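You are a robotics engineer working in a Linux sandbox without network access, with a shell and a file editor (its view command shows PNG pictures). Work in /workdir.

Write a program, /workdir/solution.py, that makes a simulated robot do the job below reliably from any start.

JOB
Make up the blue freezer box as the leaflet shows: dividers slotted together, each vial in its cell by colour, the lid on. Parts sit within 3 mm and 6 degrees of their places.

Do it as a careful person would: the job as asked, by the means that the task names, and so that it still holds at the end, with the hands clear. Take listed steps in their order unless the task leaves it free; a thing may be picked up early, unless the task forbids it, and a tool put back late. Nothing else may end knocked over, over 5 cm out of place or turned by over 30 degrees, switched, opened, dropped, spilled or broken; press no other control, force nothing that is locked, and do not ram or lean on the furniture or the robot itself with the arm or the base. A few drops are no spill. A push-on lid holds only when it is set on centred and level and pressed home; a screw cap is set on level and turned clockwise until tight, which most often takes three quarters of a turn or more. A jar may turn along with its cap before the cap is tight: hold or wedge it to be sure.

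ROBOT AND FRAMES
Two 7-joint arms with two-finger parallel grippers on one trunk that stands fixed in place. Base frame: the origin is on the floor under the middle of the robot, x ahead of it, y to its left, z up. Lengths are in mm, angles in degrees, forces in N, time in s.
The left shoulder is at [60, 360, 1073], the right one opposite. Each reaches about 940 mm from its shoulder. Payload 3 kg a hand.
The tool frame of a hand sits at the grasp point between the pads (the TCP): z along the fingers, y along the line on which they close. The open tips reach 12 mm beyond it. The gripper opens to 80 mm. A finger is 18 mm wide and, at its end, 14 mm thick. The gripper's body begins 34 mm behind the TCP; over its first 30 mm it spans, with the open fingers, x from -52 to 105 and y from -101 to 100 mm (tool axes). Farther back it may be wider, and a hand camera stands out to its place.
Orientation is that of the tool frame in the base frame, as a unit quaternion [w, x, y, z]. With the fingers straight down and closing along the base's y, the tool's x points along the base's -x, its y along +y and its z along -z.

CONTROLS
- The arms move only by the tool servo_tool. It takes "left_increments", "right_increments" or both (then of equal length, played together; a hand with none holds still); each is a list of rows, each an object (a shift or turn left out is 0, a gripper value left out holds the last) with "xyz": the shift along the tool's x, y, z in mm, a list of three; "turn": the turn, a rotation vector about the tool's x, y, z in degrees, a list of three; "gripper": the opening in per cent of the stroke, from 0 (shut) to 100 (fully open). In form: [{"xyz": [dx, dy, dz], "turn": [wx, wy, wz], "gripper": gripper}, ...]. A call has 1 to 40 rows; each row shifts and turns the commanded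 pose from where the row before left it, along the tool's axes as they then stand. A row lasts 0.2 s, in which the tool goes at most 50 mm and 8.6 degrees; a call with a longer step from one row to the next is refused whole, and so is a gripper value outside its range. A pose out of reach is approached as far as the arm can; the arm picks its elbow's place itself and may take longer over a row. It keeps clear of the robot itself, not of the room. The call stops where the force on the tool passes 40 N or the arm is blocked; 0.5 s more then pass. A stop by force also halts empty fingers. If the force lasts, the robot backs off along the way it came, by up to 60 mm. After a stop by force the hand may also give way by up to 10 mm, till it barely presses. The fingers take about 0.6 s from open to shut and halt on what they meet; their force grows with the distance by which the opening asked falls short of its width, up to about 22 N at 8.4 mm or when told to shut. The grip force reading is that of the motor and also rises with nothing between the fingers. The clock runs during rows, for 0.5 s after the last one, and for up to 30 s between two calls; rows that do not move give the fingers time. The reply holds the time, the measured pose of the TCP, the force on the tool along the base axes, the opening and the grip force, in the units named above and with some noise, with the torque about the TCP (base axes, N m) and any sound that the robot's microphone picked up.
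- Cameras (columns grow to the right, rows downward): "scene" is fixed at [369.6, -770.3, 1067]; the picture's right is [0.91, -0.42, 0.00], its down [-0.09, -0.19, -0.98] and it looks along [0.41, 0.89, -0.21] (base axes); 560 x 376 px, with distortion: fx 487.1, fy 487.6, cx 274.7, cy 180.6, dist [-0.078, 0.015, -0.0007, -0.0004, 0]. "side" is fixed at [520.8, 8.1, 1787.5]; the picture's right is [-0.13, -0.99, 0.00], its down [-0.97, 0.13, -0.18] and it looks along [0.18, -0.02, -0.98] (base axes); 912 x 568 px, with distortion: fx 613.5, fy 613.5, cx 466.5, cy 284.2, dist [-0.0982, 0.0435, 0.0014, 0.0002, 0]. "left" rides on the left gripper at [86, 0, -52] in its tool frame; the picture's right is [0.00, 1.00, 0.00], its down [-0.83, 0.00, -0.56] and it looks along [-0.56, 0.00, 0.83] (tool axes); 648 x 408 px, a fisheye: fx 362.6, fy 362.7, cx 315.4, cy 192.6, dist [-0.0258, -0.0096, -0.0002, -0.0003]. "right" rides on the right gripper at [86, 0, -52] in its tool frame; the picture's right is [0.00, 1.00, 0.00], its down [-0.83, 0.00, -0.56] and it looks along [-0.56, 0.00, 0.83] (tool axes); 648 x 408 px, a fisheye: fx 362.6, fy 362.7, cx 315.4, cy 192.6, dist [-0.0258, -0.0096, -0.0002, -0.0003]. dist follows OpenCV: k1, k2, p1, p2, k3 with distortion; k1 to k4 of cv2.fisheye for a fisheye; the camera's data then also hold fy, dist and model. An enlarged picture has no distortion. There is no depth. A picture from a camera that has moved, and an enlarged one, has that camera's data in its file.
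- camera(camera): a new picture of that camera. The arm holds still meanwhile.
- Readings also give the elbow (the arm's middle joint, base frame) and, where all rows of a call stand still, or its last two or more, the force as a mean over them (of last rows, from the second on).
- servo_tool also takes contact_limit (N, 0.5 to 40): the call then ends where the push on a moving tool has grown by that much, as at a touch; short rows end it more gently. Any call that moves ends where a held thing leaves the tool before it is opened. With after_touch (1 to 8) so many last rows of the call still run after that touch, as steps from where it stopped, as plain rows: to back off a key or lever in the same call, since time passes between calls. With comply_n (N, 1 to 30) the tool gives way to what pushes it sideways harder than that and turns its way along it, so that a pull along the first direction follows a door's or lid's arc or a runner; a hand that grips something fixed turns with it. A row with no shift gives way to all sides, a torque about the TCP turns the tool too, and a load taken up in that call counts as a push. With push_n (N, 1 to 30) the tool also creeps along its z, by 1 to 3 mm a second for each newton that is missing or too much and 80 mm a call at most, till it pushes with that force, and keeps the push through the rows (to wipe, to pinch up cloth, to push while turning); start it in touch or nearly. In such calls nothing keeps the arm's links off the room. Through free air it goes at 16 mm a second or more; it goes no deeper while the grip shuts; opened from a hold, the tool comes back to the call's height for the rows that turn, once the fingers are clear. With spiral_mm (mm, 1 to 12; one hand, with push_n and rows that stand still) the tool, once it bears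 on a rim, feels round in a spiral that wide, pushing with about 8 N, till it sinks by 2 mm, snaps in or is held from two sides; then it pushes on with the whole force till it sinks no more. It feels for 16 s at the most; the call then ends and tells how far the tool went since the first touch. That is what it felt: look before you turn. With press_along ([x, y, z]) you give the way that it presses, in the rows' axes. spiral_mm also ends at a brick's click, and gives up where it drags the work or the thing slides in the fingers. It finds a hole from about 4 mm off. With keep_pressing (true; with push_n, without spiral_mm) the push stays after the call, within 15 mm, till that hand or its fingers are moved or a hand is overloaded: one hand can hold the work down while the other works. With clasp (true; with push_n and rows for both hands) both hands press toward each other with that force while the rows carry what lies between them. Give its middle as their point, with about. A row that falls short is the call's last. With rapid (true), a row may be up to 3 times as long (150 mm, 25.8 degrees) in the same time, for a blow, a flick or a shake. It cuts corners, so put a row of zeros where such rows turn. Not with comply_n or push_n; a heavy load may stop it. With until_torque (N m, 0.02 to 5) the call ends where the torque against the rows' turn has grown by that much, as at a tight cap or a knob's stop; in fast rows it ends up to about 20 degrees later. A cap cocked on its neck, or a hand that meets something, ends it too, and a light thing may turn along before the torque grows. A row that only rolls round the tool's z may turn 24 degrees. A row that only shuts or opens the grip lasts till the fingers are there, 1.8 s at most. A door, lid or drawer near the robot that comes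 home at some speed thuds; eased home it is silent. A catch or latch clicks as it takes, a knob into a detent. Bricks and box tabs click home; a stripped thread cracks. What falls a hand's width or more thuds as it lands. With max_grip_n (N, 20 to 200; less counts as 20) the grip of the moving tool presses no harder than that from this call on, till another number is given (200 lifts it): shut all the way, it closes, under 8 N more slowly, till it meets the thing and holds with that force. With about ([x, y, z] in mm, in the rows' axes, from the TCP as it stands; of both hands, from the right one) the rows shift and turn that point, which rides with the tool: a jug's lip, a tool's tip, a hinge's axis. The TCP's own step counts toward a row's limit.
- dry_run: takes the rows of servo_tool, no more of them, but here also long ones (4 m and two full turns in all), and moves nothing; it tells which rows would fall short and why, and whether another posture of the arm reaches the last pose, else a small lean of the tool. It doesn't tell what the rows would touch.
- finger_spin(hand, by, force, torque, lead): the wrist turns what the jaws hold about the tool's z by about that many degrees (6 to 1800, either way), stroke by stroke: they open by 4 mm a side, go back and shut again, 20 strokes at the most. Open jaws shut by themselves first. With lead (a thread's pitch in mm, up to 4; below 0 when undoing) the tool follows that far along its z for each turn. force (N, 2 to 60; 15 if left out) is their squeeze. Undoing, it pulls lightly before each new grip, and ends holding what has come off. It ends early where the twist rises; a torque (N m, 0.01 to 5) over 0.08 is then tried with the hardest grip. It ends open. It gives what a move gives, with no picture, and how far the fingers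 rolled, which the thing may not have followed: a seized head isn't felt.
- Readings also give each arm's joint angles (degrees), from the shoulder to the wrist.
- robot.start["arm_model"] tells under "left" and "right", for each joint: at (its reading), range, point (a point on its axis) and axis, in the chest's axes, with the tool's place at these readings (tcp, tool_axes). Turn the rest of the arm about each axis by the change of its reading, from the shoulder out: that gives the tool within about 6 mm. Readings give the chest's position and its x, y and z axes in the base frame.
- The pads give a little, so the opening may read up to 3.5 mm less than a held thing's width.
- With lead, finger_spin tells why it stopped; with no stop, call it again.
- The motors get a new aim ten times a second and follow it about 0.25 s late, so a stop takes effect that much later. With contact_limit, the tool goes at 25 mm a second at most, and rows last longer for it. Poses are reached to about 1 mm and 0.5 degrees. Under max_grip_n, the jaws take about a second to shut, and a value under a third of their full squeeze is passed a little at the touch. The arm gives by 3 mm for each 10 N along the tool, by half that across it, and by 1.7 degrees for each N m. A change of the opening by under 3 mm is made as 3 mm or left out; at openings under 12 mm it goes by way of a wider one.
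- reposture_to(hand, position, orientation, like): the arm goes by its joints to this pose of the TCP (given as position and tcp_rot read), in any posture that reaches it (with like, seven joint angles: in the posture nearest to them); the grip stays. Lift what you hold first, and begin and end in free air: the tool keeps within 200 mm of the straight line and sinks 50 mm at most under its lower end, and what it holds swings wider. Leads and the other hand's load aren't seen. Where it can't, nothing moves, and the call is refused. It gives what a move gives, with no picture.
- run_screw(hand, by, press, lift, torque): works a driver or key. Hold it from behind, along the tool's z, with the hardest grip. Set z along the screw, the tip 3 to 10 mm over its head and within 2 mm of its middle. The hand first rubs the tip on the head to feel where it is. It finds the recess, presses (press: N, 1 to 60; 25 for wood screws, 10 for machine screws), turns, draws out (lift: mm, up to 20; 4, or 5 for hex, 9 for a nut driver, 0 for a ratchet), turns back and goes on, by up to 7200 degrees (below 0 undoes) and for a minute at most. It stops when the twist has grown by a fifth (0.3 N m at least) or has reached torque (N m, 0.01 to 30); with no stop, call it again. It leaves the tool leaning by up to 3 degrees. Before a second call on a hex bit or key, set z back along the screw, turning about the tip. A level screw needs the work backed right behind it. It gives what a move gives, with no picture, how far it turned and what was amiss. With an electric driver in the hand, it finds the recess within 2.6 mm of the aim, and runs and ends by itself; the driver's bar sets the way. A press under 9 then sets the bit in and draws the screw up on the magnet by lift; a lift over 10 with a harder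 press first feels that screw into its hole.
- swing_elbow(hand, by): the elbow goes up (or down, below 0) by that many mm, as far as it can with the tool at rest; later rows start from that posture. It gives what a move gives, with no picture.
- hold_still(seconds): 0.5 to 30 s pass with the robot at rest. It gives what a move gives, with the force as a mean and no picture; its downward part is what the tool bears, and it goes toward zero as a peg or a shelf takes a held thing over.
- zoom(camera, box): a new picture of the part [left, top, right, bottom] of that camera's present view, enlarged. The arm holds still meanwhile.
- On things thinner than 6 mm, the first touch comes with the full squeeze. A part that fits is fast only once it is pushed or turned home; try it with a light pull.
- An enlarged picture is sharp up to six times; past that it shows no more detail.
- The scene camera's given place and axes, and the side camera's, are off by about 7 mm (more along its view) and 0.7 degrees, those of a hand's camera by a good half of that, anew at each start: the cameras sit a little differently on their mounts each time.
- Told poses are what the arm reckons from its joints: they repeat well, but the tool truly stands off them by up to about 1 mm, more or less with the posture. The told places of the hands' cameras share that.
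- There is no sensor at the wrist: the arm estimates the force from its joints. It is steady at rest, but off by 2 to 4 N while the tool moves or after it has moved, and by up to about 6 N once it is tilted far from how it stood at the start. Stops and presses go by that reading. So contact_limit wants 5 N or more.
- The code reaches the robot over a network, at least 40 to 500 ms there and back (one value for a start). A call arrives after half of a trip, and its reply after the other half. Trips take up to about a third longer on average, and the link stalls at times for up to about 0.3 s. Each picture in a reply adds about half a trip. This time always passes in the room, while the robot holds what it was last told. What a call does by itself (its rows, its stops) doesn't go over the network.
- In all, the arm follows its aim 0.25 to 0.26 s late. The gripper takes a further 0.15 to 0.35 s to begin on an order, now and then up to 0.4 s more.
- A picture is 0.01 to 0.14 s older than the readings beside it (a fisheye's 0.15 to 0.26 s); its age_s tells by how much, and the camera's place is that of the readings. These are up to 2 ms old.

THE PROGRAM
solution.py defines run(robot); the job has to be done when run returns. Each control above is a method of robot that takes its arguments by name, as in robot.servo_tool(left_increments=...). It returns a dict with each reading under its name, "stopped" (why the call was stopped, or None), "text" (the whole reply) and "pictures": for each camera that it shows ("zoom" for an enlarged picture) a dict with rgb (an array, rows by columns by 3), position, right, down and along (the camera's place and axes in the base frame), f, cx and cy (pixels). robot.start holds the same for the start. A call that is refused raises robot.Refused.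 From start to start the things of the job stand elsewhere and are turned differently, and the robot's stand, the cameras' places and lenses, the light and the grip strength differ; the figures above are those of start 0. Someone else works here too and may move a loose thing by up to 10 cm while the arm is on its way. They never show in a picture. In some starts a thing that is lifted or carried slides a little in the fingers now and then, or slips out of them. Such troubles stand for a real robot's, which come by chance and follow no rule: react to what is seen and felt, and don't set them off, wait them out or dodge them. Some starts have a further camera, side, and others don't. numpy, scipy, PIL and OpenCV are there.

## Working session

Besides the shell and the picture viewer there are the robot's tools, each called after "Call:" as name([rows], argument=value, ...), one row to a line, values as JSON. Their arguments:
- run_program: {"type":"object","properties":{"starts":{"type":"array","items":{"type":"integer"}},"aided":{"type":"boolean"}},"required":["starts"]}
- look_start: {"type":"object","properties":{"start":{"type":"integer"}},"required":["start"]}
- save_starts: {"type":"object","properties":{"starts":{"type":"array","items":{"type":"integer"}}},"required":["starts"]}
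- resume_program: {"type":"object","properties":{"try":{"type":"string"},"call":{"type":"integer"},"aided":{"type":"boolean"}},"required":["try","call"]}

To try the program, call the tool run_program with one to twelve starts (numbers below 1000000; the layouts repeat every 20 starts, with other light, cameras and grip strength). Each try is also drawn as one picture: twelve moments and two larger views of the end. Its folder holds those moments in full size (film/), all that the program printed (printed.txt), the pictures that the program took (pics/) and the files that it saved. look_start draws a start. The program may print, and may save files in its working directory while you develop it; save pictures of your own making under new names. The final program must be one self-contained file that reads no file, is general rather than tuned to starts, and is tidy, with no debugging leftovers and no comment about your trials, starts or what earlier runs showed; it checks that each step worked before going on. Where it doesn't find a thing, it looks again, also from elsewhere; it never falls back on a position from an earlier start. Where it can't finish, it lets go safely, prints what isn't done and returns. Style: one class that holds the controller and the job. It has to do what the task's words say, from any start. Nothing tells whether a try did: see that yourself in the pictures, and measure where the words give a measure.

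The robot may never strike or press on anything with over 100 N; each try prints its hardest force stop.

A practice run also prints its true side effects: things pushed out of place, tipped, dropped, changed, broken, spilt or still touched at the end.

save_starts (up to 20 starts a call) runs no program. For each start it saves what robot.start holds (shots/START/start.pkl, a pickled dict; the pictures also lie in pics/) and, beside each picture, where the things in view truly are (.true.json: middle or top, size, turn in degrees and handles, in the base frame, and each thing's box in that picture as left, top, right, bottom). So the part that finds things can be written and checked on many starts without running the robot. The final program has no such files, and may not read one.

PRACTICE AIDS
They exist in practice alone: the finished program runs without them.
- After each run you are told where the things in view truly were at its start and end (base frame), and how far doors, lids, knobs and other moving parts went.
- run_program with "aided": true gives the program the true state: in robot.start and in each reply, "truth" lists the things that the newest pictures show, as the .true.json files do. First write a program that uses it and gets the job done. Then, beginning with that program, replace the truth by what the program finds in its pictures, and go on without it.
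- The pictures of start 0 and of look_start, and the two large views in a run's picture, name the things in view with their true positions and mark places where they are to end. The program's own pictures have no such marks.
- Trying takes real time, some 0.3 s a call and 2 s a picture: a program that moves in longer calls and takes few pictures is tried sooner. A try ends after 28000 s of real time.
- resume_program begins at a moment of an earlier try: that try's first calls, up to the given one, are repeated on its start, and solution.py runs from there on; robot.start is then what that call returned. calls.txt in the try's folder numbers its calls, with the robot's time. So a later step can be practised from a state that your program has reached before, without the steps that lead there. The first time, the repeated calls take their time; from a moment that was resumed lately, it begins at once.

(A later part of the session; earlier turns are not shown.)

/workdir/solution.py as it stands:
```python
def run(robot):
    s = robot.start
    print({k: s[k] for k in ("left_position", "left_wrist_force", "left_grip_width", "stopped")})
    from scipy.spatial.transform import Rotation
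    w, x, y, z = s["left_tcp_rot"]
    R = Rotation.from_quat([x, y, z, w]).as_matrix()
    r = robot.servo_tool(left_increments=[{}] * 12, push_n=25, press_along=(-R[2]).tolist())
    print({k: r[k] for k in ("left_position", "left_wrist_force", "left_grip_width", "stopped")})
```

```bash
cd /workdir; ls; ls dev runs | head -120; wc -l src/*; cat build.sh
```

```text
build.sh
dev
ds
pics
runs
shots
solution.py
src
src_v1
start0
dev:
base.py
baseline_final.py
cal16.npy
col.py
ctx.sh
data
drop0.pkl
drop1.pkl
drop2.pkl
drop3.pkl
drop4.pkl
ds.py
dump_surveys.py
dv.py
exp_drop.py
g1.py
g2.py
g3.py
g4.py
g5.py
inject.py
m1.png
m2.png
m3.png
mont.py
plan_all.py
probe.py
replay.py
resume_build.py
sc.py
st.py
state.py
summ.py
summ2.py
t1.py
t10.py
t11.py
t12.py
t13.py
t14.py
t15.py
t16.py
t17.py
t18.py
t19.py
t2.py
t20.py
t21.py
t22.py
t23.py
t24.py
t25.py
t26.py
t27.py
t28.py
t29.py
t3.py
t30.py
t31.py
t32.py
t33.py
t34.py
t35.py
t36.py
t37.py
t38.py
t39.py
t4.py
t40.py
t41.py
t42.py
t43.py
t44.py
t45.py
t46.py
t47.py
t48.py
t5.py
t50.py
t51.py
t52.py
t53.py
t54.py
t6.py
t7.py
t8.py
t9.py
vis.py

runs:
002_start0
003_start16
004_start16
005_start16
006_start16
007_start1
008_start1
009_start1
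010_start1
011_start1
012_start0
012_start11
012_start13
012_start14
012_start15
012_start17
012_start19
012_start2
012_start4
012_start5
012_start6
012_start9
013_start0
014_start10
014_start18
014_start3
014_start4
015_start20
015_start21
  855 src/a_core.py
 1047 src/b_job.py
  100 src/z_dev.py
 2002 total
#!/bin/bash
cd /workdir
if [ "$1" = final ]; then cat src/a_core.py src/b_job.py > solution.py; else cat src/a_core.py src/b_job.py src/z_dev.py $1 > solution.py; fi
python3 -c "import ast;ast.parse(open('/workdir/solution.py').read())"; wc -l solution.py
```

```bash
cd /workdir; cat src/b_job.py | sed -n 1,420p
```

```text
# ---------------------------------------------------------------- the job

SEATS = (
    [thing("long divider", frame((0, y, 0))) for y in (PITCH / 2, -PITCH / 2)]
    + [thing("short divider", frame((x, 0, 0), (0, 0, 90)))
       for x in PITCH * np.array([0.5, -0.5, 1.5, -1.5])]
    + [thing("vial", frame((PITCH * x, PITCH * y, 0)), PATTERN[x, y])
       for x, y in sorted(PATTERN, key=lambda cell: -cell[1])]
    + [thing("lid", frame((0, 0, BOX_SHOULDER)), "blue")])

# For each kind of part: the tool's height over the bench while it is carried, and how well it must
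# show in a picture. Then heights over its seat: where it is first lined up, where it enters
# something narrow, from where it may be planned to slide home by itself, and from where it does so.
HANDLING = {kind: SimpleNamespace(**dict(zip(
    ("carry", "shows", "hover", "entries", "drop", "guided"), row))) for kind, *row in (
        ("long divider", 140, 0.5, 54, (30,), 18, 17),
        ("short divider", 140, 0.5, 64, (40, 30), 18, 17),
        ("vial", 170, 0.4, 82, (40,), 6, 14),
        ("lid", 180, 0.35, 66, (14,), 0, 5.5))}
TRAVEL_HEIGHT = 190.0
FULL_STRETCH = 714.0
MARGIN = 1.5
TIGHT_MARGIN = -1.0
STEPS_PER_SEAT = 16
JIGGLES = ((0, 0, 1.5), (0, 0, -1.5), (0, 2, 0), (0, -2, 0), (2, 0, 0), (-2, 0, 0))

# Where the hands may meet, in front of the box and over the bench, and how a part may be turned there.
MEETING_PLACES = ((100, 160), (100, 220), (160, 200), (240, 250))
STANCES = np.array([frame(turn=turn) for turn in Rotation.random(800, 0).as_rotvec(degrees=True)])


class FreezerBoxJob:
    def __init__(self, robot):
        self.robot = robot
        self.readings = robot.start
        chest = np.eye(4)
        chest[:3, :3] = np.array(robot.start["chest axes"]).T
        chest[:3, 3] = robot.start["chest position"]
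        self.arms = {hand: make_arm(robot.start["arm_model"][hand], chest) for hand in HANDS}
        self.lenses = {hand: make_view(robot.start["pictures"][hand]) for hand in HANDS}
        self.mounts = {hand: np.eye(4) for hand in HANDS}
        self.offsets = {hand: np.zeros(3) for hand in HANDS}
        self.aims = {hand: self.tool(hand) for hand in HANDS}
        self.loads = {}
        self.at_rest = True
        self.berth = 35.0
        self.margin = MARGIN
        self.bench = min(self.tool(hand)[2, 3] for hand in HANDS) - 315
        self.box = None
        self.things = []
        self.doubts = []
        self.misses = []

    # ------------------------------------------------------------ what is known

    def tool(self, hand):
        w, x, y, z = self.readings[f"{hand}_tcp_rot"]
        return frame(self.readings[f"{hand}_position"] + self.offsets[hand],
                     Rotation.from_quat([x, y, z, w]).as_rotvec(degrees=True))

    def joints(self, hand):
        return np.array(self.readings[f"{hand}_joint angles"], float)

    def opening(self, hand):
        return float(self.readings[f"{hand}_grip_width"])

    def shoulder(self, hand):
        return moved(self.arms[hand].chest, self.arms[hand].points[0])

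    def heading_to(self, hand, point):
        way = point - self.shoulder(hand)
        return math.degrees(math.atan2(way[1], way[0]))

    def obstacles(self, *apart):
        """The things that stand about, without what the hands carry."""
        return without(self.things, *apart, *(load.part for load in self.loads.values()))

    def of_kind(self, *kinds):
        return [item for item in self.things if item.kind in kinds]

    def sits(self, part, seat):
        off = inv(self.box.pose @ seat.pose) @ part.pose
        return (name_of(part) == name_of(seat) and lean_of(off) < 5.5
                and norm(moved(off, part.shape.middle) - part.shape.middle) < 3
                and (part.kind == "vial" or abs(off[1, 0]) < 0.07))

    def seated(self):
        return [part for part in self.obstacles() if any(self.sits(part, seat) for seat in SEATS)]

    def loose(self, seat):
        return [part for part in self.obstacles(*self.seated()) if name_of(part) == name_of(seat)]

    def is_filled(self, seat):
        return any(self.sits(part, seat) for part in self.obstacles() if part.kind == seat.kind)

    def open_seats(self):
        return [seat for seat in SEATS if not self.is_filled(seat)]

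    def is_missing(self, kind):
        return len(self.of_kind(kind)) < sum(seat.kind == kind for seat in SEATS)

    def forget(self, part):
        self.things = without(self.things, part)
        self.doubt(middle_of(part))

    def doubt(self, point):
        """Notes a place on the bench that has to be looked at before the work goes on."""
        if all(norm((point - place)[:2]) > 40 for place in self.doubts):
            self.doubts.append(np.r_[point[:2], self.bench + 25])

    def shift_box(self, pose):
        for part in self.seated():
            part.pose = level(pose) @ inv(self.box.pose) @ part.pose
        self.box.pose = level(pose)

    # ------------------------------------------------------------ motion

    def command(self, control, **arguments):
        """Makes one call that gives readings, and tells why it stopped, if it did."""
        self.readings = getattr(self.robot, control)(**arguments)
        self.at_rest = control == "hold_still"
        stopped = self.readings["stopped"]
        if stopped and self.loads:
            self.readings = self.robot.hold_still(seconds=0.7)
        elif "meet the other arm" in self.readings["text"]:
            self.berth = min(self.berth + 15, 95)
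        for hand, load in list(self.loads.items()):
            load.part.pose = self.tool(hand) @ inv(load.grasp)
            if self.opening(hand) < load.least:
                del self.loads[hand]
                self.aims[hand] = self.tool(hand)
                if not self.loads:
                    self.forget(load.part)
                    raise RuntimeError(f"the {name_of(load.part)} slipped from the fingers")
        return stopped

    def miss(self, hand, goal):
        return norm(self.tool(hand)[:3, 3] - goal[:3, 3])

    def follow(self, hand, path, **limits):
        """Takes the tool through the poses, one in each row, and tells why it stopped short."""
        for first in range(0, len(path), 40):
            poses = [self.aims[hand]] + path[first:first + 40]
            rows = [{"xyz": step[:3, 3].tolist(), "turn": turn_of(step).tolist()}
                    for step in (inv(a) @ b for a, b in zip(poses, poses[1:]))]
            stopped = self.command("servo_tool", **{f"{hand}_increments": rows}, **limits)
            if stopped or self.miss(hand, poses[-1]) > 4:
                self.aims[hand] = self.tool(hand)
                return stopped
            self.aims[hand] = poses[-1]
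        return None

    def servo(self, hand, goal, step, **limits):
        """Moves the tool straight toward the goal, in rows of that many mm."""
        way = inv(self.aims[hand]) @ goal
        count = 1 + int(max(norm(way[:3, 3]) / step, norm(turn_of(way)) / 6))
        return self.follow(hand, [self.aims[hand] @ share_of(way, (row + 1) / count)
                                  for row in range(count)], **limits)

    def move(self, hand, goal, step=20.0):
        """Moves the tool straight to the goal through free air."""
        for _ in range(2):
            if norm(goal - self.aims[hand]) > 0.01 and self.servo(hand, goal, step):
                raise RuntimeError(f"the {hand} hand was stopped on its way")
        if self.miss(hand, goal) > 4:
            raise RuntimeError(f"the {hand} hand fell short")

    def glide(self, hand, goal, joints):
        """Takes the hand gently along the way that evenly turning joints give."""
        arm, start = self.arms[hand], self.joints(hand)
        error = inv(forward(arm, start)[0]) @ self.aims[hand]

        def path(count):
            return [forward(arm, start + share * (joints - start))[0] @ share_of(error, 1 - share)
                    for share in np.linspace(0, 1, count + 1)]

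        rough = path(10)
        pace = max(max(norm(step[:3, 3]) / 20, norm(turn_of(step)) / 6)
                   for step in (inv(a) @ b for a, b in zip(rough, rough[1:])))
        if self.follow(hand, path(1 + int(10 * pace))[1:-1] + [goal]):
            raise RuntimeError(f"the {hand} hand was stopped on its way")
        self.move(hand, goal)

    def take_posture(self, hand, goal, joints):
        if hand in self.loads:
            return self.glide(hand, goal, joints)
        x, y, z, w = Rotation.from_matrix(goal[:3, :3]).as_quat().tolist()
        try:
            stopped = self.command("reposture_to", hand=hand, orientation=[w, x, y, z],
                                   position=(goal[:3, 3] - self.offsets[hand]).tolist(),
                                   like=joints.tolist())
        except self.robot.Refused:
            return self.glide(hand, goal, joints)
        self.aims[hand] = self.tool(hand) if stopped else goal
        if stopped:
            raise RuntimeError(f"the {hand} hand was stopped on its way")

    def set_fingers(self, hand, opening):
        row = {"gripper": float(np.clip(100 * opening / STROKE, 0, 100))}
        self.command("servo_tool", **{f"{hand}_increments": [row, {}]})

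    def clear_fingers(self, hand):
        """Opens an empty hand wide, out of its camera's way."""
        if self.opening(hand) < STROKE - 5:
            self.rise(hand)
            self.set_fingers(hand, STROKE)

    def lift(self, hand, height, step):
        """Takes the tool straight up to that height."""
        self.move(hand, raised(self.aims[hand], height - self.aims[hand][2, 3]), step)

    def overhead(self, hand, pose):
        load = self.loads.get(hand)
        height = HANDLING[load.part.kind].carry if load else TRAVEL_HEIGHT
        return raised(pose, max(0.0, self.bench + height - pose[2, 3]))

    def rise(self, hand):
        above = self.overhead(hand, self.aims[hand])
        if self.miss(hand, above) > 20:
            self.move(hand, above, step=20 if hand in self.loads else 35)

    def rest_pose(self, hand):
        """Where the hand is out of the way. With a load it stays low and well over the bench."""
        x, y, _ = self.shoulder(hand)
        if hand in self.loads:
            here = self.aims[hand]
            for turn, ahead in itertools.product((0, 40, -40), (-30, -100)):
                place = self.box.pose[:3, 3] + (ahead, math.copysign(390, y), 0)
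                pose = self.overhead(hand, frame(place, (0, 0, turn)) @ frame(-here[:3, 3]) @ here)
                if self.free_posture(hand, pose) is not None:
                    return pose
        return frame((x + 370, 1.15 * y, self.bench + 330)) @ FINGERS_DOWN

    def balls(self, hand, joints):
        centres, radii = arm_balls(self.arms[hand], joints)
        if hand in self.loads:
            load = self.loads[hand]
            part = forward(self.arms[hand], joints)[0] @ inv(load.grasp)
            centres = np.vstack([centres, moved(part, load.part.shape.corners)])
            radii = np.r_[radii, np.full(8, 5.0)]
        return centres, radii

    def way_through(self, hand, route):
        """The arm's way through these poses, with evenly turning joints; or None.

        It tells the least room to the things, and whether it crowds the other arm.
        """
        postures = [inverse(self.arms[hand], pose) for pose in route]
        if any(joints is None for joints in postures):
            return None
        swept = [self.balls(hand, joints)
                 for start, end in zip([self.joints(hand)] + postures, postures)
                 for joints in np.linspace(start, end, 4 + int(np.abs(end - start).max() / 6))]
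        other = self.balls(OTHER[hand], self.joints(OTHER[hand]))
        gaps = [gap_between(balls, other) for balls in swept]
        return SimpleNamespace(
            legs=list(zip(route, postures)), crowds=min(gaps) < min(25, gaps[0] - 2),
            room=min(clearance(centres, self.obstacles(), self.bench, radii, enough=20)
                     for centres, radii in swept[1:]))

    def swing(self, hand, goal, make_way=True):
        """Takes the hand by its joints to a pose in free air, round what is in the way."""
        here, stays = self.aims[hand], OTHER[hand] in self.loads or not make_way
        routes = ([goal], [raised(here, 50), raised(goal, 50), goal],
                  [raised(here, 110), raised(goal, 110), goal], [self.rest_pose(hand), goal])
        ways = []
        for way in filter(None, (self.way_through(hand, route) for route in routes)):
            ways += [way] if way.room >= 5 else []
            if way.room >= 20 and not (stays and way.crowds):
                break
        if not ways:
            raise RuntimeError(f"the {hand} hand has no free way")
        way = min(ways, key=lambda way: (stays and way.crowds, -way.room))
        if way.crowds and make_way:
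            self.park(OTHER[hand], make_way=False)
        for pose, joints in way.legs:
            self.take_posture(hand, pose, joints)

    def travel(self, hand, goal):
        """Goes up, over and down to the goal."""
        self.rise(hand)
        self.swing(hand, self.overhead(hand, goal))
        self.move(hand, goal)

    def make_room(self, hand, tools):
        """Parks the other arm if it is in the way of these poses."""
        other = self.balls(OTHER[hand], self.joints(OTHER[hand]))
        postures = [inverse(self.arms[hand], tool) for tool in tools]
        if any(joints is not None and gap_between(self.balls(hand, joints), other) < 20
               for joints in postures):
            self.park(OTHER[hand])

    def park(self, hand, make_way=True):
        if norm(self.aims[hand] - self.rest_pose(hand)) > 5:
            self.rise(hand)
            self.swing(hand, self.rest_pose(hand), make_way)

    # ------------------------------------------------------------ looking

    def look(self, hand, centre=None, radius=None):
        """A picture from the hand's camera: all of it, or enlarged round a point."""
        if not self.at_rest:
            self.command("hold_still", seconds=0.5)
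        camera = self.tool(hand) @ CAMERA
        if radius is None:
            picture = self.robot.camera(camera=hand)["pictures"][hand]
        else:
            lens = self.lenses[hand]
            lens.pose = camera @ self.mounts[hand]
            half = max(40.0, lens.focal[0] * math.atan(radius / norm(centre - camera[:3, 3])))
            half = np.minimum(half, lens.size / 2 - 1)
            middle = project(lens, centre).clip(half, lens.size - 1 - half)
            window = np.r_[middle - half, middle + half].astype(int).tolist()
            picture = self.robot.zoom(camera=hand, box=window)["pictures"]["zoom"]
        view = make_view(picture)
        view.camera, view.told = camera, frame(self.offsets[hand]) @ view.told
        view.pose = remounted(view, self.mounts[hand])
        view.hands = [(self.tool(side), hand_solids(self.opening(side))) for side in HANDS]
        return view

    def look_at_part(self, hand, part):
        return self.look(hand, middle_of(part), 30 + norm(part.shape.corners[0]))

    def free_posture(self, hand, tool):
        """Joint angles for a pose in free air, or None."""
        if stretch(self.arms[hand], tool) > FULL_STRETCH - 8:
            return None
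        joints = inverse(self.arms[hand], tool)
        if joints is not None:
            centres, radii = arm_balls(self.arms[hand], joints)
            if clearance(centres, self.obstacles(), self.bench, radii, enough=30) >= 25:
                return joints
        return None

    def vantages(self, hand, target, distance, slants, turn, count, rolls=(0,)):
        """Poses from which the hand sees the target from sides as different as may be."""
        headings = self.heading_to(hand, target) + np.linspace(-turn, turn, 9)
        options = [tool for tool in (aiming(target, distance, *angles)
                                     for angles in itertools.product(headings, slants, rolls))
                   if tool[2, 3] > self.bench + TRAVEL_HEIGHT - 20
                   and self.free_posture(hand, tool) is not None]
        chosen = options[:1]
        while len(chosen) < min(count, len(options)):
            chosen.append(max(options, key=lambda tool: min(
                norm((tool - other)[:3, :3] * [[1], [1], [2]]) for other in chosen)))
        return sorted(chosen, key=lambda tool: inverse(self.arms[hand], tool)[6])

    def look_round(self, target, distance=330, radius=None):
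        """Pictures of a place from several sides, by the nearer free hand."""
        hand = min(HANDS, key=lambda side: (side in self.loads, norm(target - self.shoulder(side))))
        self.clear_fingers(hand)
        views = []
        for tool in self.vantages(hand, target, distance, (15, 28, 42), 70, 4):
            self.travel(hand, tool)
            views.append(self.look(hand, target, radius))
        return views

    def overview(self, target, slant):
        """A wide picture of a place from each hand."""
        for hand, side in zip(HANDS, (1, -1)):
            self.clear_fingers(hand)
            self.travel(hand, aiming(target + (0, 90 * side, 0), 540, -20 * side, slant))
        return [self.look(hand) for hand in HANDS]

    # ------------------------------------------------------------ finding things

    def best_fit(self, views, kind, guesses, spread, least, colour=None):
        """The best fit from these guesses, or None if none shows well enough."""
        others = [item for item in self.things if item.kind != kind or kind in PARTS]
        items = [thing(kind, pose, colour) for pose in guesses]
        return max((item for item in items if fit(views, item, others, spread) > least),
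                   key=lambda item: item.share, default=None)

    def shows(self, views, part, spread):
        """Fits a part to the views anew, and tells whether it is there."""
        if part.kind == "vial":
            spread = np.r_[spread[:5], 0.01]
        return (fit(views, part, self.things, spread) > HANDLING[part.kind].shows
                and (part.colour is None or tinted(views, part, without(self.things, part))))

    def covered(self, views, item):
        point, others = middle_of(item)[None], without(self.things, item)
        return sum(inside(view, project(view, point))[0] and not hidden(view, point, others)[0]
                   and norm(point - view.pose[:3, 3]) < 450 for view in views) >= 2

    def is_printed(self, point):
        """Whether a point lies on the leaflet or behind it."""
        places = [moved(inv(leaflet.pose), point) for leaflet in self.of_kind("leaflet")]
        return any(abs(x) < 230 and z < (14 if point[2] > self.bench + 25 else 3)
                   for x, _, z in places)

    def find_box(self, views):
        guesses = [frame(spot.point - (0, 0, 20), (0, 0, long_way(spot) % 180 - 180))
                   for spot in distinct(spots(views, "blue", (5000, 18000), 16))
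                   if abs(spot.point[2] - self.bench) < 200 and not self.is_printed(spot.point)]
        return self.best_fit(views, "box", guesses, (20, 20, 20, 0.5, 0.5, 12), 0.3)

    def sight_box(self, hand):
        """Views of the box from all round, each with the box's pose as it shows there."""
        sightings, centre = [], middle_of(self.box)
        for tool in self.vantages(hand, centre, 270, (8, 30, 52), 100, 6, (-25, 25)):
            self.travel(hand, tool)
            view, seen = self.look(hand, centre, 92), thing("box", self.box.pose)
            fit([view], seen, [], (22, 22, 16, 1.5, 1.5, 5))
            if fit([view], seen, [], (3, 3, 3, 1.5, 1.5, 1)) > 0.65:
                sightings.append((view, seen.pose))
        if len(sightings) < 3:
            raise RuntimeError(f"the {hand} camera does not show the box well")
        return sightings

    def calibrate(self):
        """Finds how the cameras truly sit on the hands, from pictures of the box."""
        self.box.pose, self.mounts, offsets = calibration(
            {hand: self.sight_box(hand) for hand in HANDS}, self.box.pose)
        self.bench = self.box.pose[2, 3] - BOX_FLOOR
        for hand in HANDS:
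            self.offsets[hand] += offsets[hand]
            self.aims[hand] = frame(offsets[hand]) @ self.aims[hand]
```

```bash
cd /workdir; cat src/b_job.py | sed -n 420,760p
```

```text
            self.aims[hand] = frame(offsets[hand]) @ self.aims[hand]

    def find_leaflet(self, views):
        standing = frame((*self.box.pose[:2, 3] + (225, 0), self.bench + 134), (0, 0, -90))
        guesses = face_guesses(views, (210, 148.5), whiteness, standing @ frame(turn=(61, 0, 0)),
                               (130, 300, 0, 50, 0, 0), 1)
        return self.best_fit(views, "leaflet", guesses, (15, 8, 15, 3, 3, 2), 0.5)

    def find_board(self, views, kind, place):
        start = frame((*place[:2], self.bench + BOARD_TOP), (0, 0, -90))
        guesses = face_guesses(views, SHAPES[kind].solids[0, 1, :2], warmth, start,
                               (160, 170, 0, 70, 0, 0), 3)
        return self.best_fit(views, kind, [raised(pose, -BOARD_TOP) for pose in guesses],
                             (12, 12, 0.3, 0.1, 0.1, 6), 0.45)

    def find_layout(self):
        """Finds the box and the leaflet, looking from elsewhere while one is missing."""
        ahead = (self.shoulder("left") + self.shoulder("right"))[:2] / 2 + (640, 30)
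        for shift in np.array([(0, 0), (100, 0), (0, 150), (0, -180), (-100, 0)]):
            self.box = self.find_box(self.overview(np.r_[ahead + shift, self.bench], 38))
            if self.box:
                self.things, self.bench = [self.box], self.box.pose[2, 3] - BOX_FLOOR
                views = self.overview(self.box.pose[:3, 3] + np.r_[(130, 0) - shift / 3, 40], 45)
                leaflet = self.find_leaflet(views)
                if leaflet:
                    self.things.append(leaflet)
                    return views
        raise LookupError("the box and the leaflet are not both to be seen")

    def survey_board(self, kind, side):
        """Finds a board on that side of the box, and takes stock of the parts there."""
        for x, y in ((-30, 235), (-30, 400), (-140, 235), (60, 235)):
            place = self.box.pose[:3, 3] + (x, side * y, 10)
            views = self.look_round(place)
            board = self.find_board(views, kind, place)
            if board:
                self.things.append(board)
                return self.take_stock(views, place)
        raise LookupError(f"the {kind} is not to be seen")

    def survey(self):
        """Finds the things, calibrates both cameras on the box and takes stock of the parts."""
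        views = self.find_layout()
        self.calibrate()
        for hand, view in zip(HANDS, views):
            view.pose = remounted(view, self.mounts[hand])
        fit(views, self.of_kind("leaflet")[0], self.things, (10, 8, 10, 3, 3, 2))
        self.survey_board("divider board", 1)
        self.survey_board("vial board", -1)

    def has_room(self, part, slack=2):
        """Whether a part would be over the bench and outside of the known things."""
        points = moved(part.pose, surface_points(part.shape.solids * (1, 0, 1), 8))
        return points[:, 2].min() > self.bench - 2 - slack and all(
            (distances(points, other) < 4).mean() < 0.4 if other.kind in PARTS
            else (distances(points, other) < -slack).mean() < 0.2 for other in self.things)

    def cuts_through(self, divider):
        points = moved(divider.pose, surface_points(divider.shape.solids * (1, 0, 1), 2))
        return sum((distances(points, other) < -0.6).sum() for other in self.of_kind(*DIVIDERS)) > 7

    def holders(self, kind):
        """The poses of this kind of divider in those holders that are vacant."""
        return [pose for board in self.of_kind("divider board") for name, x, y in HOLDERS
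                if name == kind
                and self.has_room(thing(kind, pose := board.pose @ frame((x, y, BOARD_TOP))))]

    def find_held_dividers(self, views):
        """Finds the dividers that stand in the board's holders."""
        new = [thing(kind, pose) for kind in DIVIDERS for pose in self.holders(kind)]
        new = [item for item in new if self.covered(views, item)]
        self.things += new
        for divider in new:
            share = fit(views, divider, self.things, (3, 2.5, 0.5, 3, 0.5, 1.5))
            if share < (0.45 if gleam(views, divider) > 1.5 else 0.65):
                self.things = without(self.things, divider)

    def find_stray_divider(self, views, kind, place):
        """Finds a divider that has left its holder, however it stands, leans or lies."""
        half = SHAPES[kind].solids[0, 1, 0], DIVIDER_HEIGHT / 2
        faces = [face for roll, sway in ((0, 70), (90, 20)) for face in face_guesses(
            views, half, brightness, frame((*place[:2], self.bench + 30), (roll, 0, 0)),
            (130, 130, 30, 90, 35, sway), 8)]
        guesses = [face @ frame(turn=(flip, 0, 0)) @ frame((0, 0, -half[1]))
                   for face in faces for flip in (90, -90)]
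        homes = self.holders(kind) + [self.box.pose @ s.pose for s in SEATS if s.kind == kind]
        guesses += [pose @ frame((x, 0, z)) for x in (-10, 0, 10) for z in (2, 12)
                    for pose in homes if norm((pose[:3, 3] - place)[:2]) < 130]
        best, least = None, 0.74
        for item in (thing(kind, pose) for pose in guesses):
            if self.has_room(item, slack=4.5) and self.covered(views, item):
                fit(views, item, self.things, (5, 4, 5, 10, 5, 5))
                seen = sum(len(visible_edges(view, item, self.things)) for view in views)
                misses = (distances(np.reshape(self.misses, (-1, 4, 4))[:, :3, 3], item) < 20).sum()
                rank = item.share + 0.03 * seen / len(item.shape.edges) - 0.03 * misses
                if rank > least and self.has_room(item) and not self.cuts_through(item):
                    best, least = item, rank
        self.things += [best] if best else []

    def fit_vial(self, views, cap):
        """The vial that a cap belongs to, whether it stands, leans or lies; or None."""
        middle = middle_of(cap)
        leaning = [frame(middle, (0, 0, heading)) @ frame(turn=(0, lean, 0))
                   @ frame(-cap.shape.middle)
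                   for lean in (90, 60, 30) for heading in range(0, 360, 30)]
        guesses = [pose for pose in [cap.pose] + leaning if pose[2, 3] > self.bench - 10]
        standing = guesses[:1] if middle[2] - self.bench > 45 else []
        return (self.best_fit(views, "vial", standing, (3, 3, 3, 4, 4, 0.01), 0.55, cap.colour)
                or self.best_fit(views, "vial", guesses, (3, 3, 3, 18, 18, 0.01),
                                 HANDLING["vial"].shows, cap.colour))

    def find_vials(self, views):
        caps = [thing("vial", frame(spot.point - SHAPES["vial"].middle), colour)
                for colour in sorted(set(PATTERN.values()))
                for spot in distinct(spots(views, colour, (90, 520), 4))
                if 0 < spot.point[2] - self.bench < 115 and not self.is_printed(spot.point)
                and all(norm(spot.point - middle_of(vial)) > 12 for vial in self.of_kind("vial"))]
        caps = [cap for cap in caps if self.covered(views, cap)]
        known, found = self.things, []
        for cap in sorted(caps, key=lambda item: -item.pose[2, 3]):
            caps = without(caps, cap)
            self.things = known + found + caps
            found += filter(None, [self.fit_vial(views, cap)])
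        self.things = known
        for vial in sorted(found, key=lambda item: -item.share):
            if all(distances(middle_of(vial)[None], other) > 0 for other in self.of_kind("vial")):
                self.things.append(vial)

    def find_lid(self, views):
        """Finds the lid by its handle. The fewer views agree on that, the better it has to fit."""
        for spot in distinct(spots(views, "blue", (330, 1200), 5)):
            lid = thing("lid", frame(spot.point - SHAPES["lid"].middle, (0, 0, long_way(spot))), "blue")
            others = without(self.things, *self.of_kind("lid"))
            if (45 < spot.point[2] - self.bench < 150 and not self.is_printed(spot.point)
                    and fit(views, lid, others, (6, 4, 4, 1, 1, 10)) > 0.8 - 0.1 * spot.rank
                    and self.covered(views, lid)):
                self.things = others + [lid]
                return

    def follow_box(self, views, elsewhere=()):
        """Finds the box anew, with its contents: where it was, or at a pose elsewhere."""
        seen = self.best_fit(views, "box", [self.box.pose, *elsewhere],
                             (4, 4, 0.3, 0.05, 0.05, 2.5), 0.4)
        if seen:
            self.shift_box(seen.pose)

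    def take_stock(self, views, place):
        """Brings what is known of the things up to date with these views of a place."""
        if self.covered(views, self.box):
            self.follow_box(views, [
                raised(box.pose, rise) for box in filter(None, [self.find_box(views)])
                if abs(rise := (self.box.pose - box.pose)[2, 3]) < 8])
        for board in self.of_kind("divider board", "vial board"):
            if self.covered(views, board):
                found = (self.best_fit(views, board.kind, [board.pose], (6, 6, 0.3, 0.1, 0.1, 3), 0.45)
                         or self.find_board(views, board.kind, board.pose[:3, 3]))
                board.pose = (found or board).pose
        for part in self.obstacles(*self.seated()):
            if (part.kind in PARTS and self.covered(views, part)
                    and not self.shows(views, part, (4, 4, 2, 2, 2, 3))):
                self.things = without(self.things, part)
        if any(map(self.is_missing, DIVIDERS)):
            self.find_held_dividers(views)
        for kind in filter(self.is_missing, DIVIDERS):
            self.find_stray_divider(views, kind, place)
        self.find_vials(views)
        if self.is_missing("lid") or self.loose(SEATS[-1]):
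            self.find_lid(views)

    def inspect(self, place):
        self.take_stock(self.look_round(place), place)

    def search(self, seat):
        """Looks round for a part: first where it belongs, then all over the bench."""
        places = [middle_of(item) for item in self.of_kind(
            "divider board" if seat.kind in DIVIDERS else "vial board", "box")]
        places += [np.r_[self.box.pose[:2, 3] + (x, y), self.bench + 25]
                   for x in (-130, 60) for y in (0, -220, 220, -440, 440)]
        for place in places:
            self.inspect(place)
            if self.loose(seat) or self.is_filled(seat):
                return
        raise LookupError(f"no {name_of(seat)} is to be seen")

    def look_at_box(self, height):
        """A close picture from each hand, shifted so that both show the box in the same place."""
        centre = moved(self.box.pose, (0, 0, height))
        views = [self.look(hand, centre, 88) for hand in HANDS]
        self.follow_box(views)
        sightings = [self.best_fit([view], "box", [self.box.pose], (1.2, 1.2, 1.2, 0.12, 0.12, 0.25),
                                   0.35) for view in views]
        if not any(seen and seen.share > 0.6 for seen in sightings):
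            self.doubt(centre)
            raise RuntimeError("the box is not where it was")
        for view, seen in zip(views, sightings):
            if seen:
                view.pose = self.box.pose @ inv(seen.pose) @ view.pose
        return views

    # ------------------------------------------------------------ planning

    def lifted(self, tool):
        return raised(tool, max(0.0, self.bench + TRAVEL_HEIGHT - tool[2, 3]))

    def strain(self, hand, tool):
        """A cost for stretching the arm, tilting the hand and turning its camera away."""
        reach = max(stretch(self.arms[hand], pose) for pose in (tool, self.lifted(tool)))
        turn = yaw_of(tool @ spin(90)) - 90 - self.heading_to(hand, tool[:3, 3])
        return (np.inf if reach > FULL_STRETCH else 0.1 * max(0.0, reach - 680)
                + (lean_of(tool @ FINGERS_DOWN) / 40) ** 2 + abs((turn + 180) % 360 - 180) / 200)

    def can_work_at(self, hand, part, tool, width):
        """Whether the hand and the arm get down to this pose from above."""
        if any(self.gap_over(part, raised(tool, lift), width, 0)[1] < self.margin - 0.5
               for lift in (12, 30, 60, 120)):
            return False
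        postures = [inverse(self.arms[hand], pose) for pose in (tool, self.lifted(tool))]
        if any(joints is None for joints in postures) or abs(postures[0] - postures[1])[6] > 90:
            return False
        return all(clearance(links_of(arm_balls(self.arms[hand], joints))[0], self.obstacles(part),
                             self.bench, LINK_RADIUS) > 5 for joints in postures)

    def gap_over(self, part, tool, width, drop):
        """How far over this pose the hand has to stay, the drop at most, and its room there.

        Fingers that open against something on both sides would wedge and lift it.
        """
        points, obstacles = hand_points(width, width + PLAY), self.obstacles(part)
        for gap in np.arange(0, drop + 1, 1.5):
            room = clearance(moved(raised(tool, gap), points), obstacles, self.bench, enough=6)
            if room >= 1.8 * MARGIN or room < gap - drop:
                break
        return gap, room

    def best_pose(self, hand, part, places, grasp, width, drop=0, limit=np.inf):
        """The cheapest pose of the tool that holds the part at one of these places.

        With it comes the gap by which the hand has to stay above it, the drop at most.
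        """
        best = None
        tools = [place @ twin @ grasp for place in places for twin in twins_of(part.kind)]
        for strain, tool in sorted(((self.strain(hand, tool), tool) for tool in tools),
                                   key=lambda pair: pair[0]):
            if strain >= limit:
                break
            gap, room = self.gap_over(part, tool, width, drop)
            cost = (strain + 0.1 * gap + 0.4 * (6 - room) + 3 * max(0.0, MARGIN - room)
                    + 4 * sum(is_near(tool, miss) for miss in self.misses))
            if (room >= self.margin and cost < limit
                    and self.can_work_at(hand, part, raised(tool, gap), width)):
                best, limit = SimpleNamespace(tool=tool, gap=gap, cost=cost), cost
        return best

    def plan_pick(self, hand, part, start, grasp, limit=np.inf):
        if part.kind == "vial":
            start = along(start[:3, 2], start[:3, 3])
        entry = grasp.pose @ grasp.askew @ frame((0, 0, -3 * grasp.pinch))
        pick = self.best_pose(hand, part, [start], entry, grasp.width, 0, limit - grasp.cost)
        return pick and SimpleNamespace(
            part=part, hand=hand, grasp=grasp, tool=pick.tool, start=pick.tool @ inv(entry),
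            cost=grasp.cost + pick.cost, direct=False)

    def plan_move(self, part, start, goals, drop, limit=np.inf):
        """The cheapest hand and grasp that take the part from the start to one of the goals."""
        best = None
        for grasp, hand in itertools.product(GRASPS[part.kind], HANDS):
            plan = self.plan_pick(hand, part, start, grasp, limit)
            put = plan and self.best_pose(hand, part, goals, grasp.pose, grasp.width, drop,
                                          limit - plan.cost)
            if put:
                best, limit = plan, plan.cost + put.cost
                best.cost, best.put = limit, put
        return best

    def free_places(self, part, stance):
        """Places on the bench in front of the box where the part, turned so, has room."""
        points = moved(stance, surface_points(part.shape.solids, 8))
        foot = np.r_[points.mean(0)[:2], points[:, 2].min()]
        shifts = [self.box.pose[:3, 3] + (x, y, -BOX_FLOOR) - foot
                  for x in (-112, -140) for y in (0, -50, 50, -100, 100, -150, 150)]
        return [frame(shift) @ stance for shift in shifts
                if clearance(points + shift, self.obstacles(part), -np.inf) >= 12]

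    def stopovers(self, part, goal):
        """Free places from which the part can be taken to the goal."""
        stances = {"lid": [spin(90)], "vial": [np.eye(4)] + [
            spin(heading) @ frame(turn=(0, 90, 0)) for heading in (180, 135, 225, 90, 270)]}
        found = []
        for stance in stances.get(part.kind, []):
            found += itertools.islice(
                (place for place in self.free_places(part, stance)
                 if self.plan_move(part, place, [goal], HANDLING[part.kind].drop)), 2)
        return found

    def plan_meeting(self, giver, part, held, width, goal):
        """How the other hand can take a held divider over: its grasp and both tools' poses.

        A hand that can't set it in takes it low, so that it can hand the upper edge back.
        """
        taker, options = OTHER[giver], []
        for grasp in GRASPS[part.kind]:
            if not grasp.pinch and not turn_of(grasp.askew).any():
                put = self.best_pose(taker, part, [goal], grasp.pose, grasp.width,
                                     HANDLING[part.kind].drop)
                cost = grasp.cost + put.cost if put else 40 + grasp.pose[2, 3] / 10
                points = hand_points(grasp.width + PLAY)
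                for pose in (twin @ grasp.pose for twin in twins_of(part.kind)):
                    way = [inv(held) @ pose @ frame((0, 0, -back)) for back in (0, 25, 60)]
                    room = min(outside(moved(step, points), hand_solids(width + PLAY)).min()
                               for step in way)
                    if room > 7:
                        options.append((cost, pose, grasp))
        options = sorted(options, key=lambda option: option[0])[:8]
        middle = (self.shoulder("left")[1] + self.shoulder("right")[1]) / 2
        for (back, height), (_, pose, grasp) in itertools.product(MEETING_PLACES, options):
            centre = frame((self.box.pose[0, 3] - back, middle, self.bench + height))
            holds = {giver: held, taker: pose}
            ease = np.min([STANCES[:, :3, :3] @ holds[hand][:3, 2] @ (0.3, -side, -1)
                           for hand, side in zip(HANDS, (1, -1))], 0)
            for stance in STANCES[np.argsort(-ease)[:12]]:
                tools = {hand: centre @ stance @ holds[hand] for hand in HANDS}
                if self.can_meet(tools, taker):
                    return SimpleNamespace(tools=tools, pose=pose, grasp=grasp)
        return None

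    def can_meet(self, tools, taker):
        postures = {hand: self.free_posture(hand, tools[hand]) for hand in HANDS}
        waiting = self.free_posture(taker, tools[taker] @ frame((0, 0, -150)))
        if waiting is None or any(joints is None for joints in postures.values()):
            return False
        balls = [arm_balls(self.arms[hand], postures[hand]) for hand in HANDS]
        return abs(waiting - postures[taker]).max() < 60 and all(
            gap_between(links_of(one), other) > 15 for one, other in zip(balls, balls[::-1]))

    def plan_fetch(self, parts, goal):
        """How to pick one of the parts: for its seat, else for a stopover or the other hand."""
        best = None
        for part in parts:
            best = self.plan_move(part, part.pose, [goal], HANDLING[part.kind].drop,
                                  best.cost if best else np.inf) or best
        if best:
```

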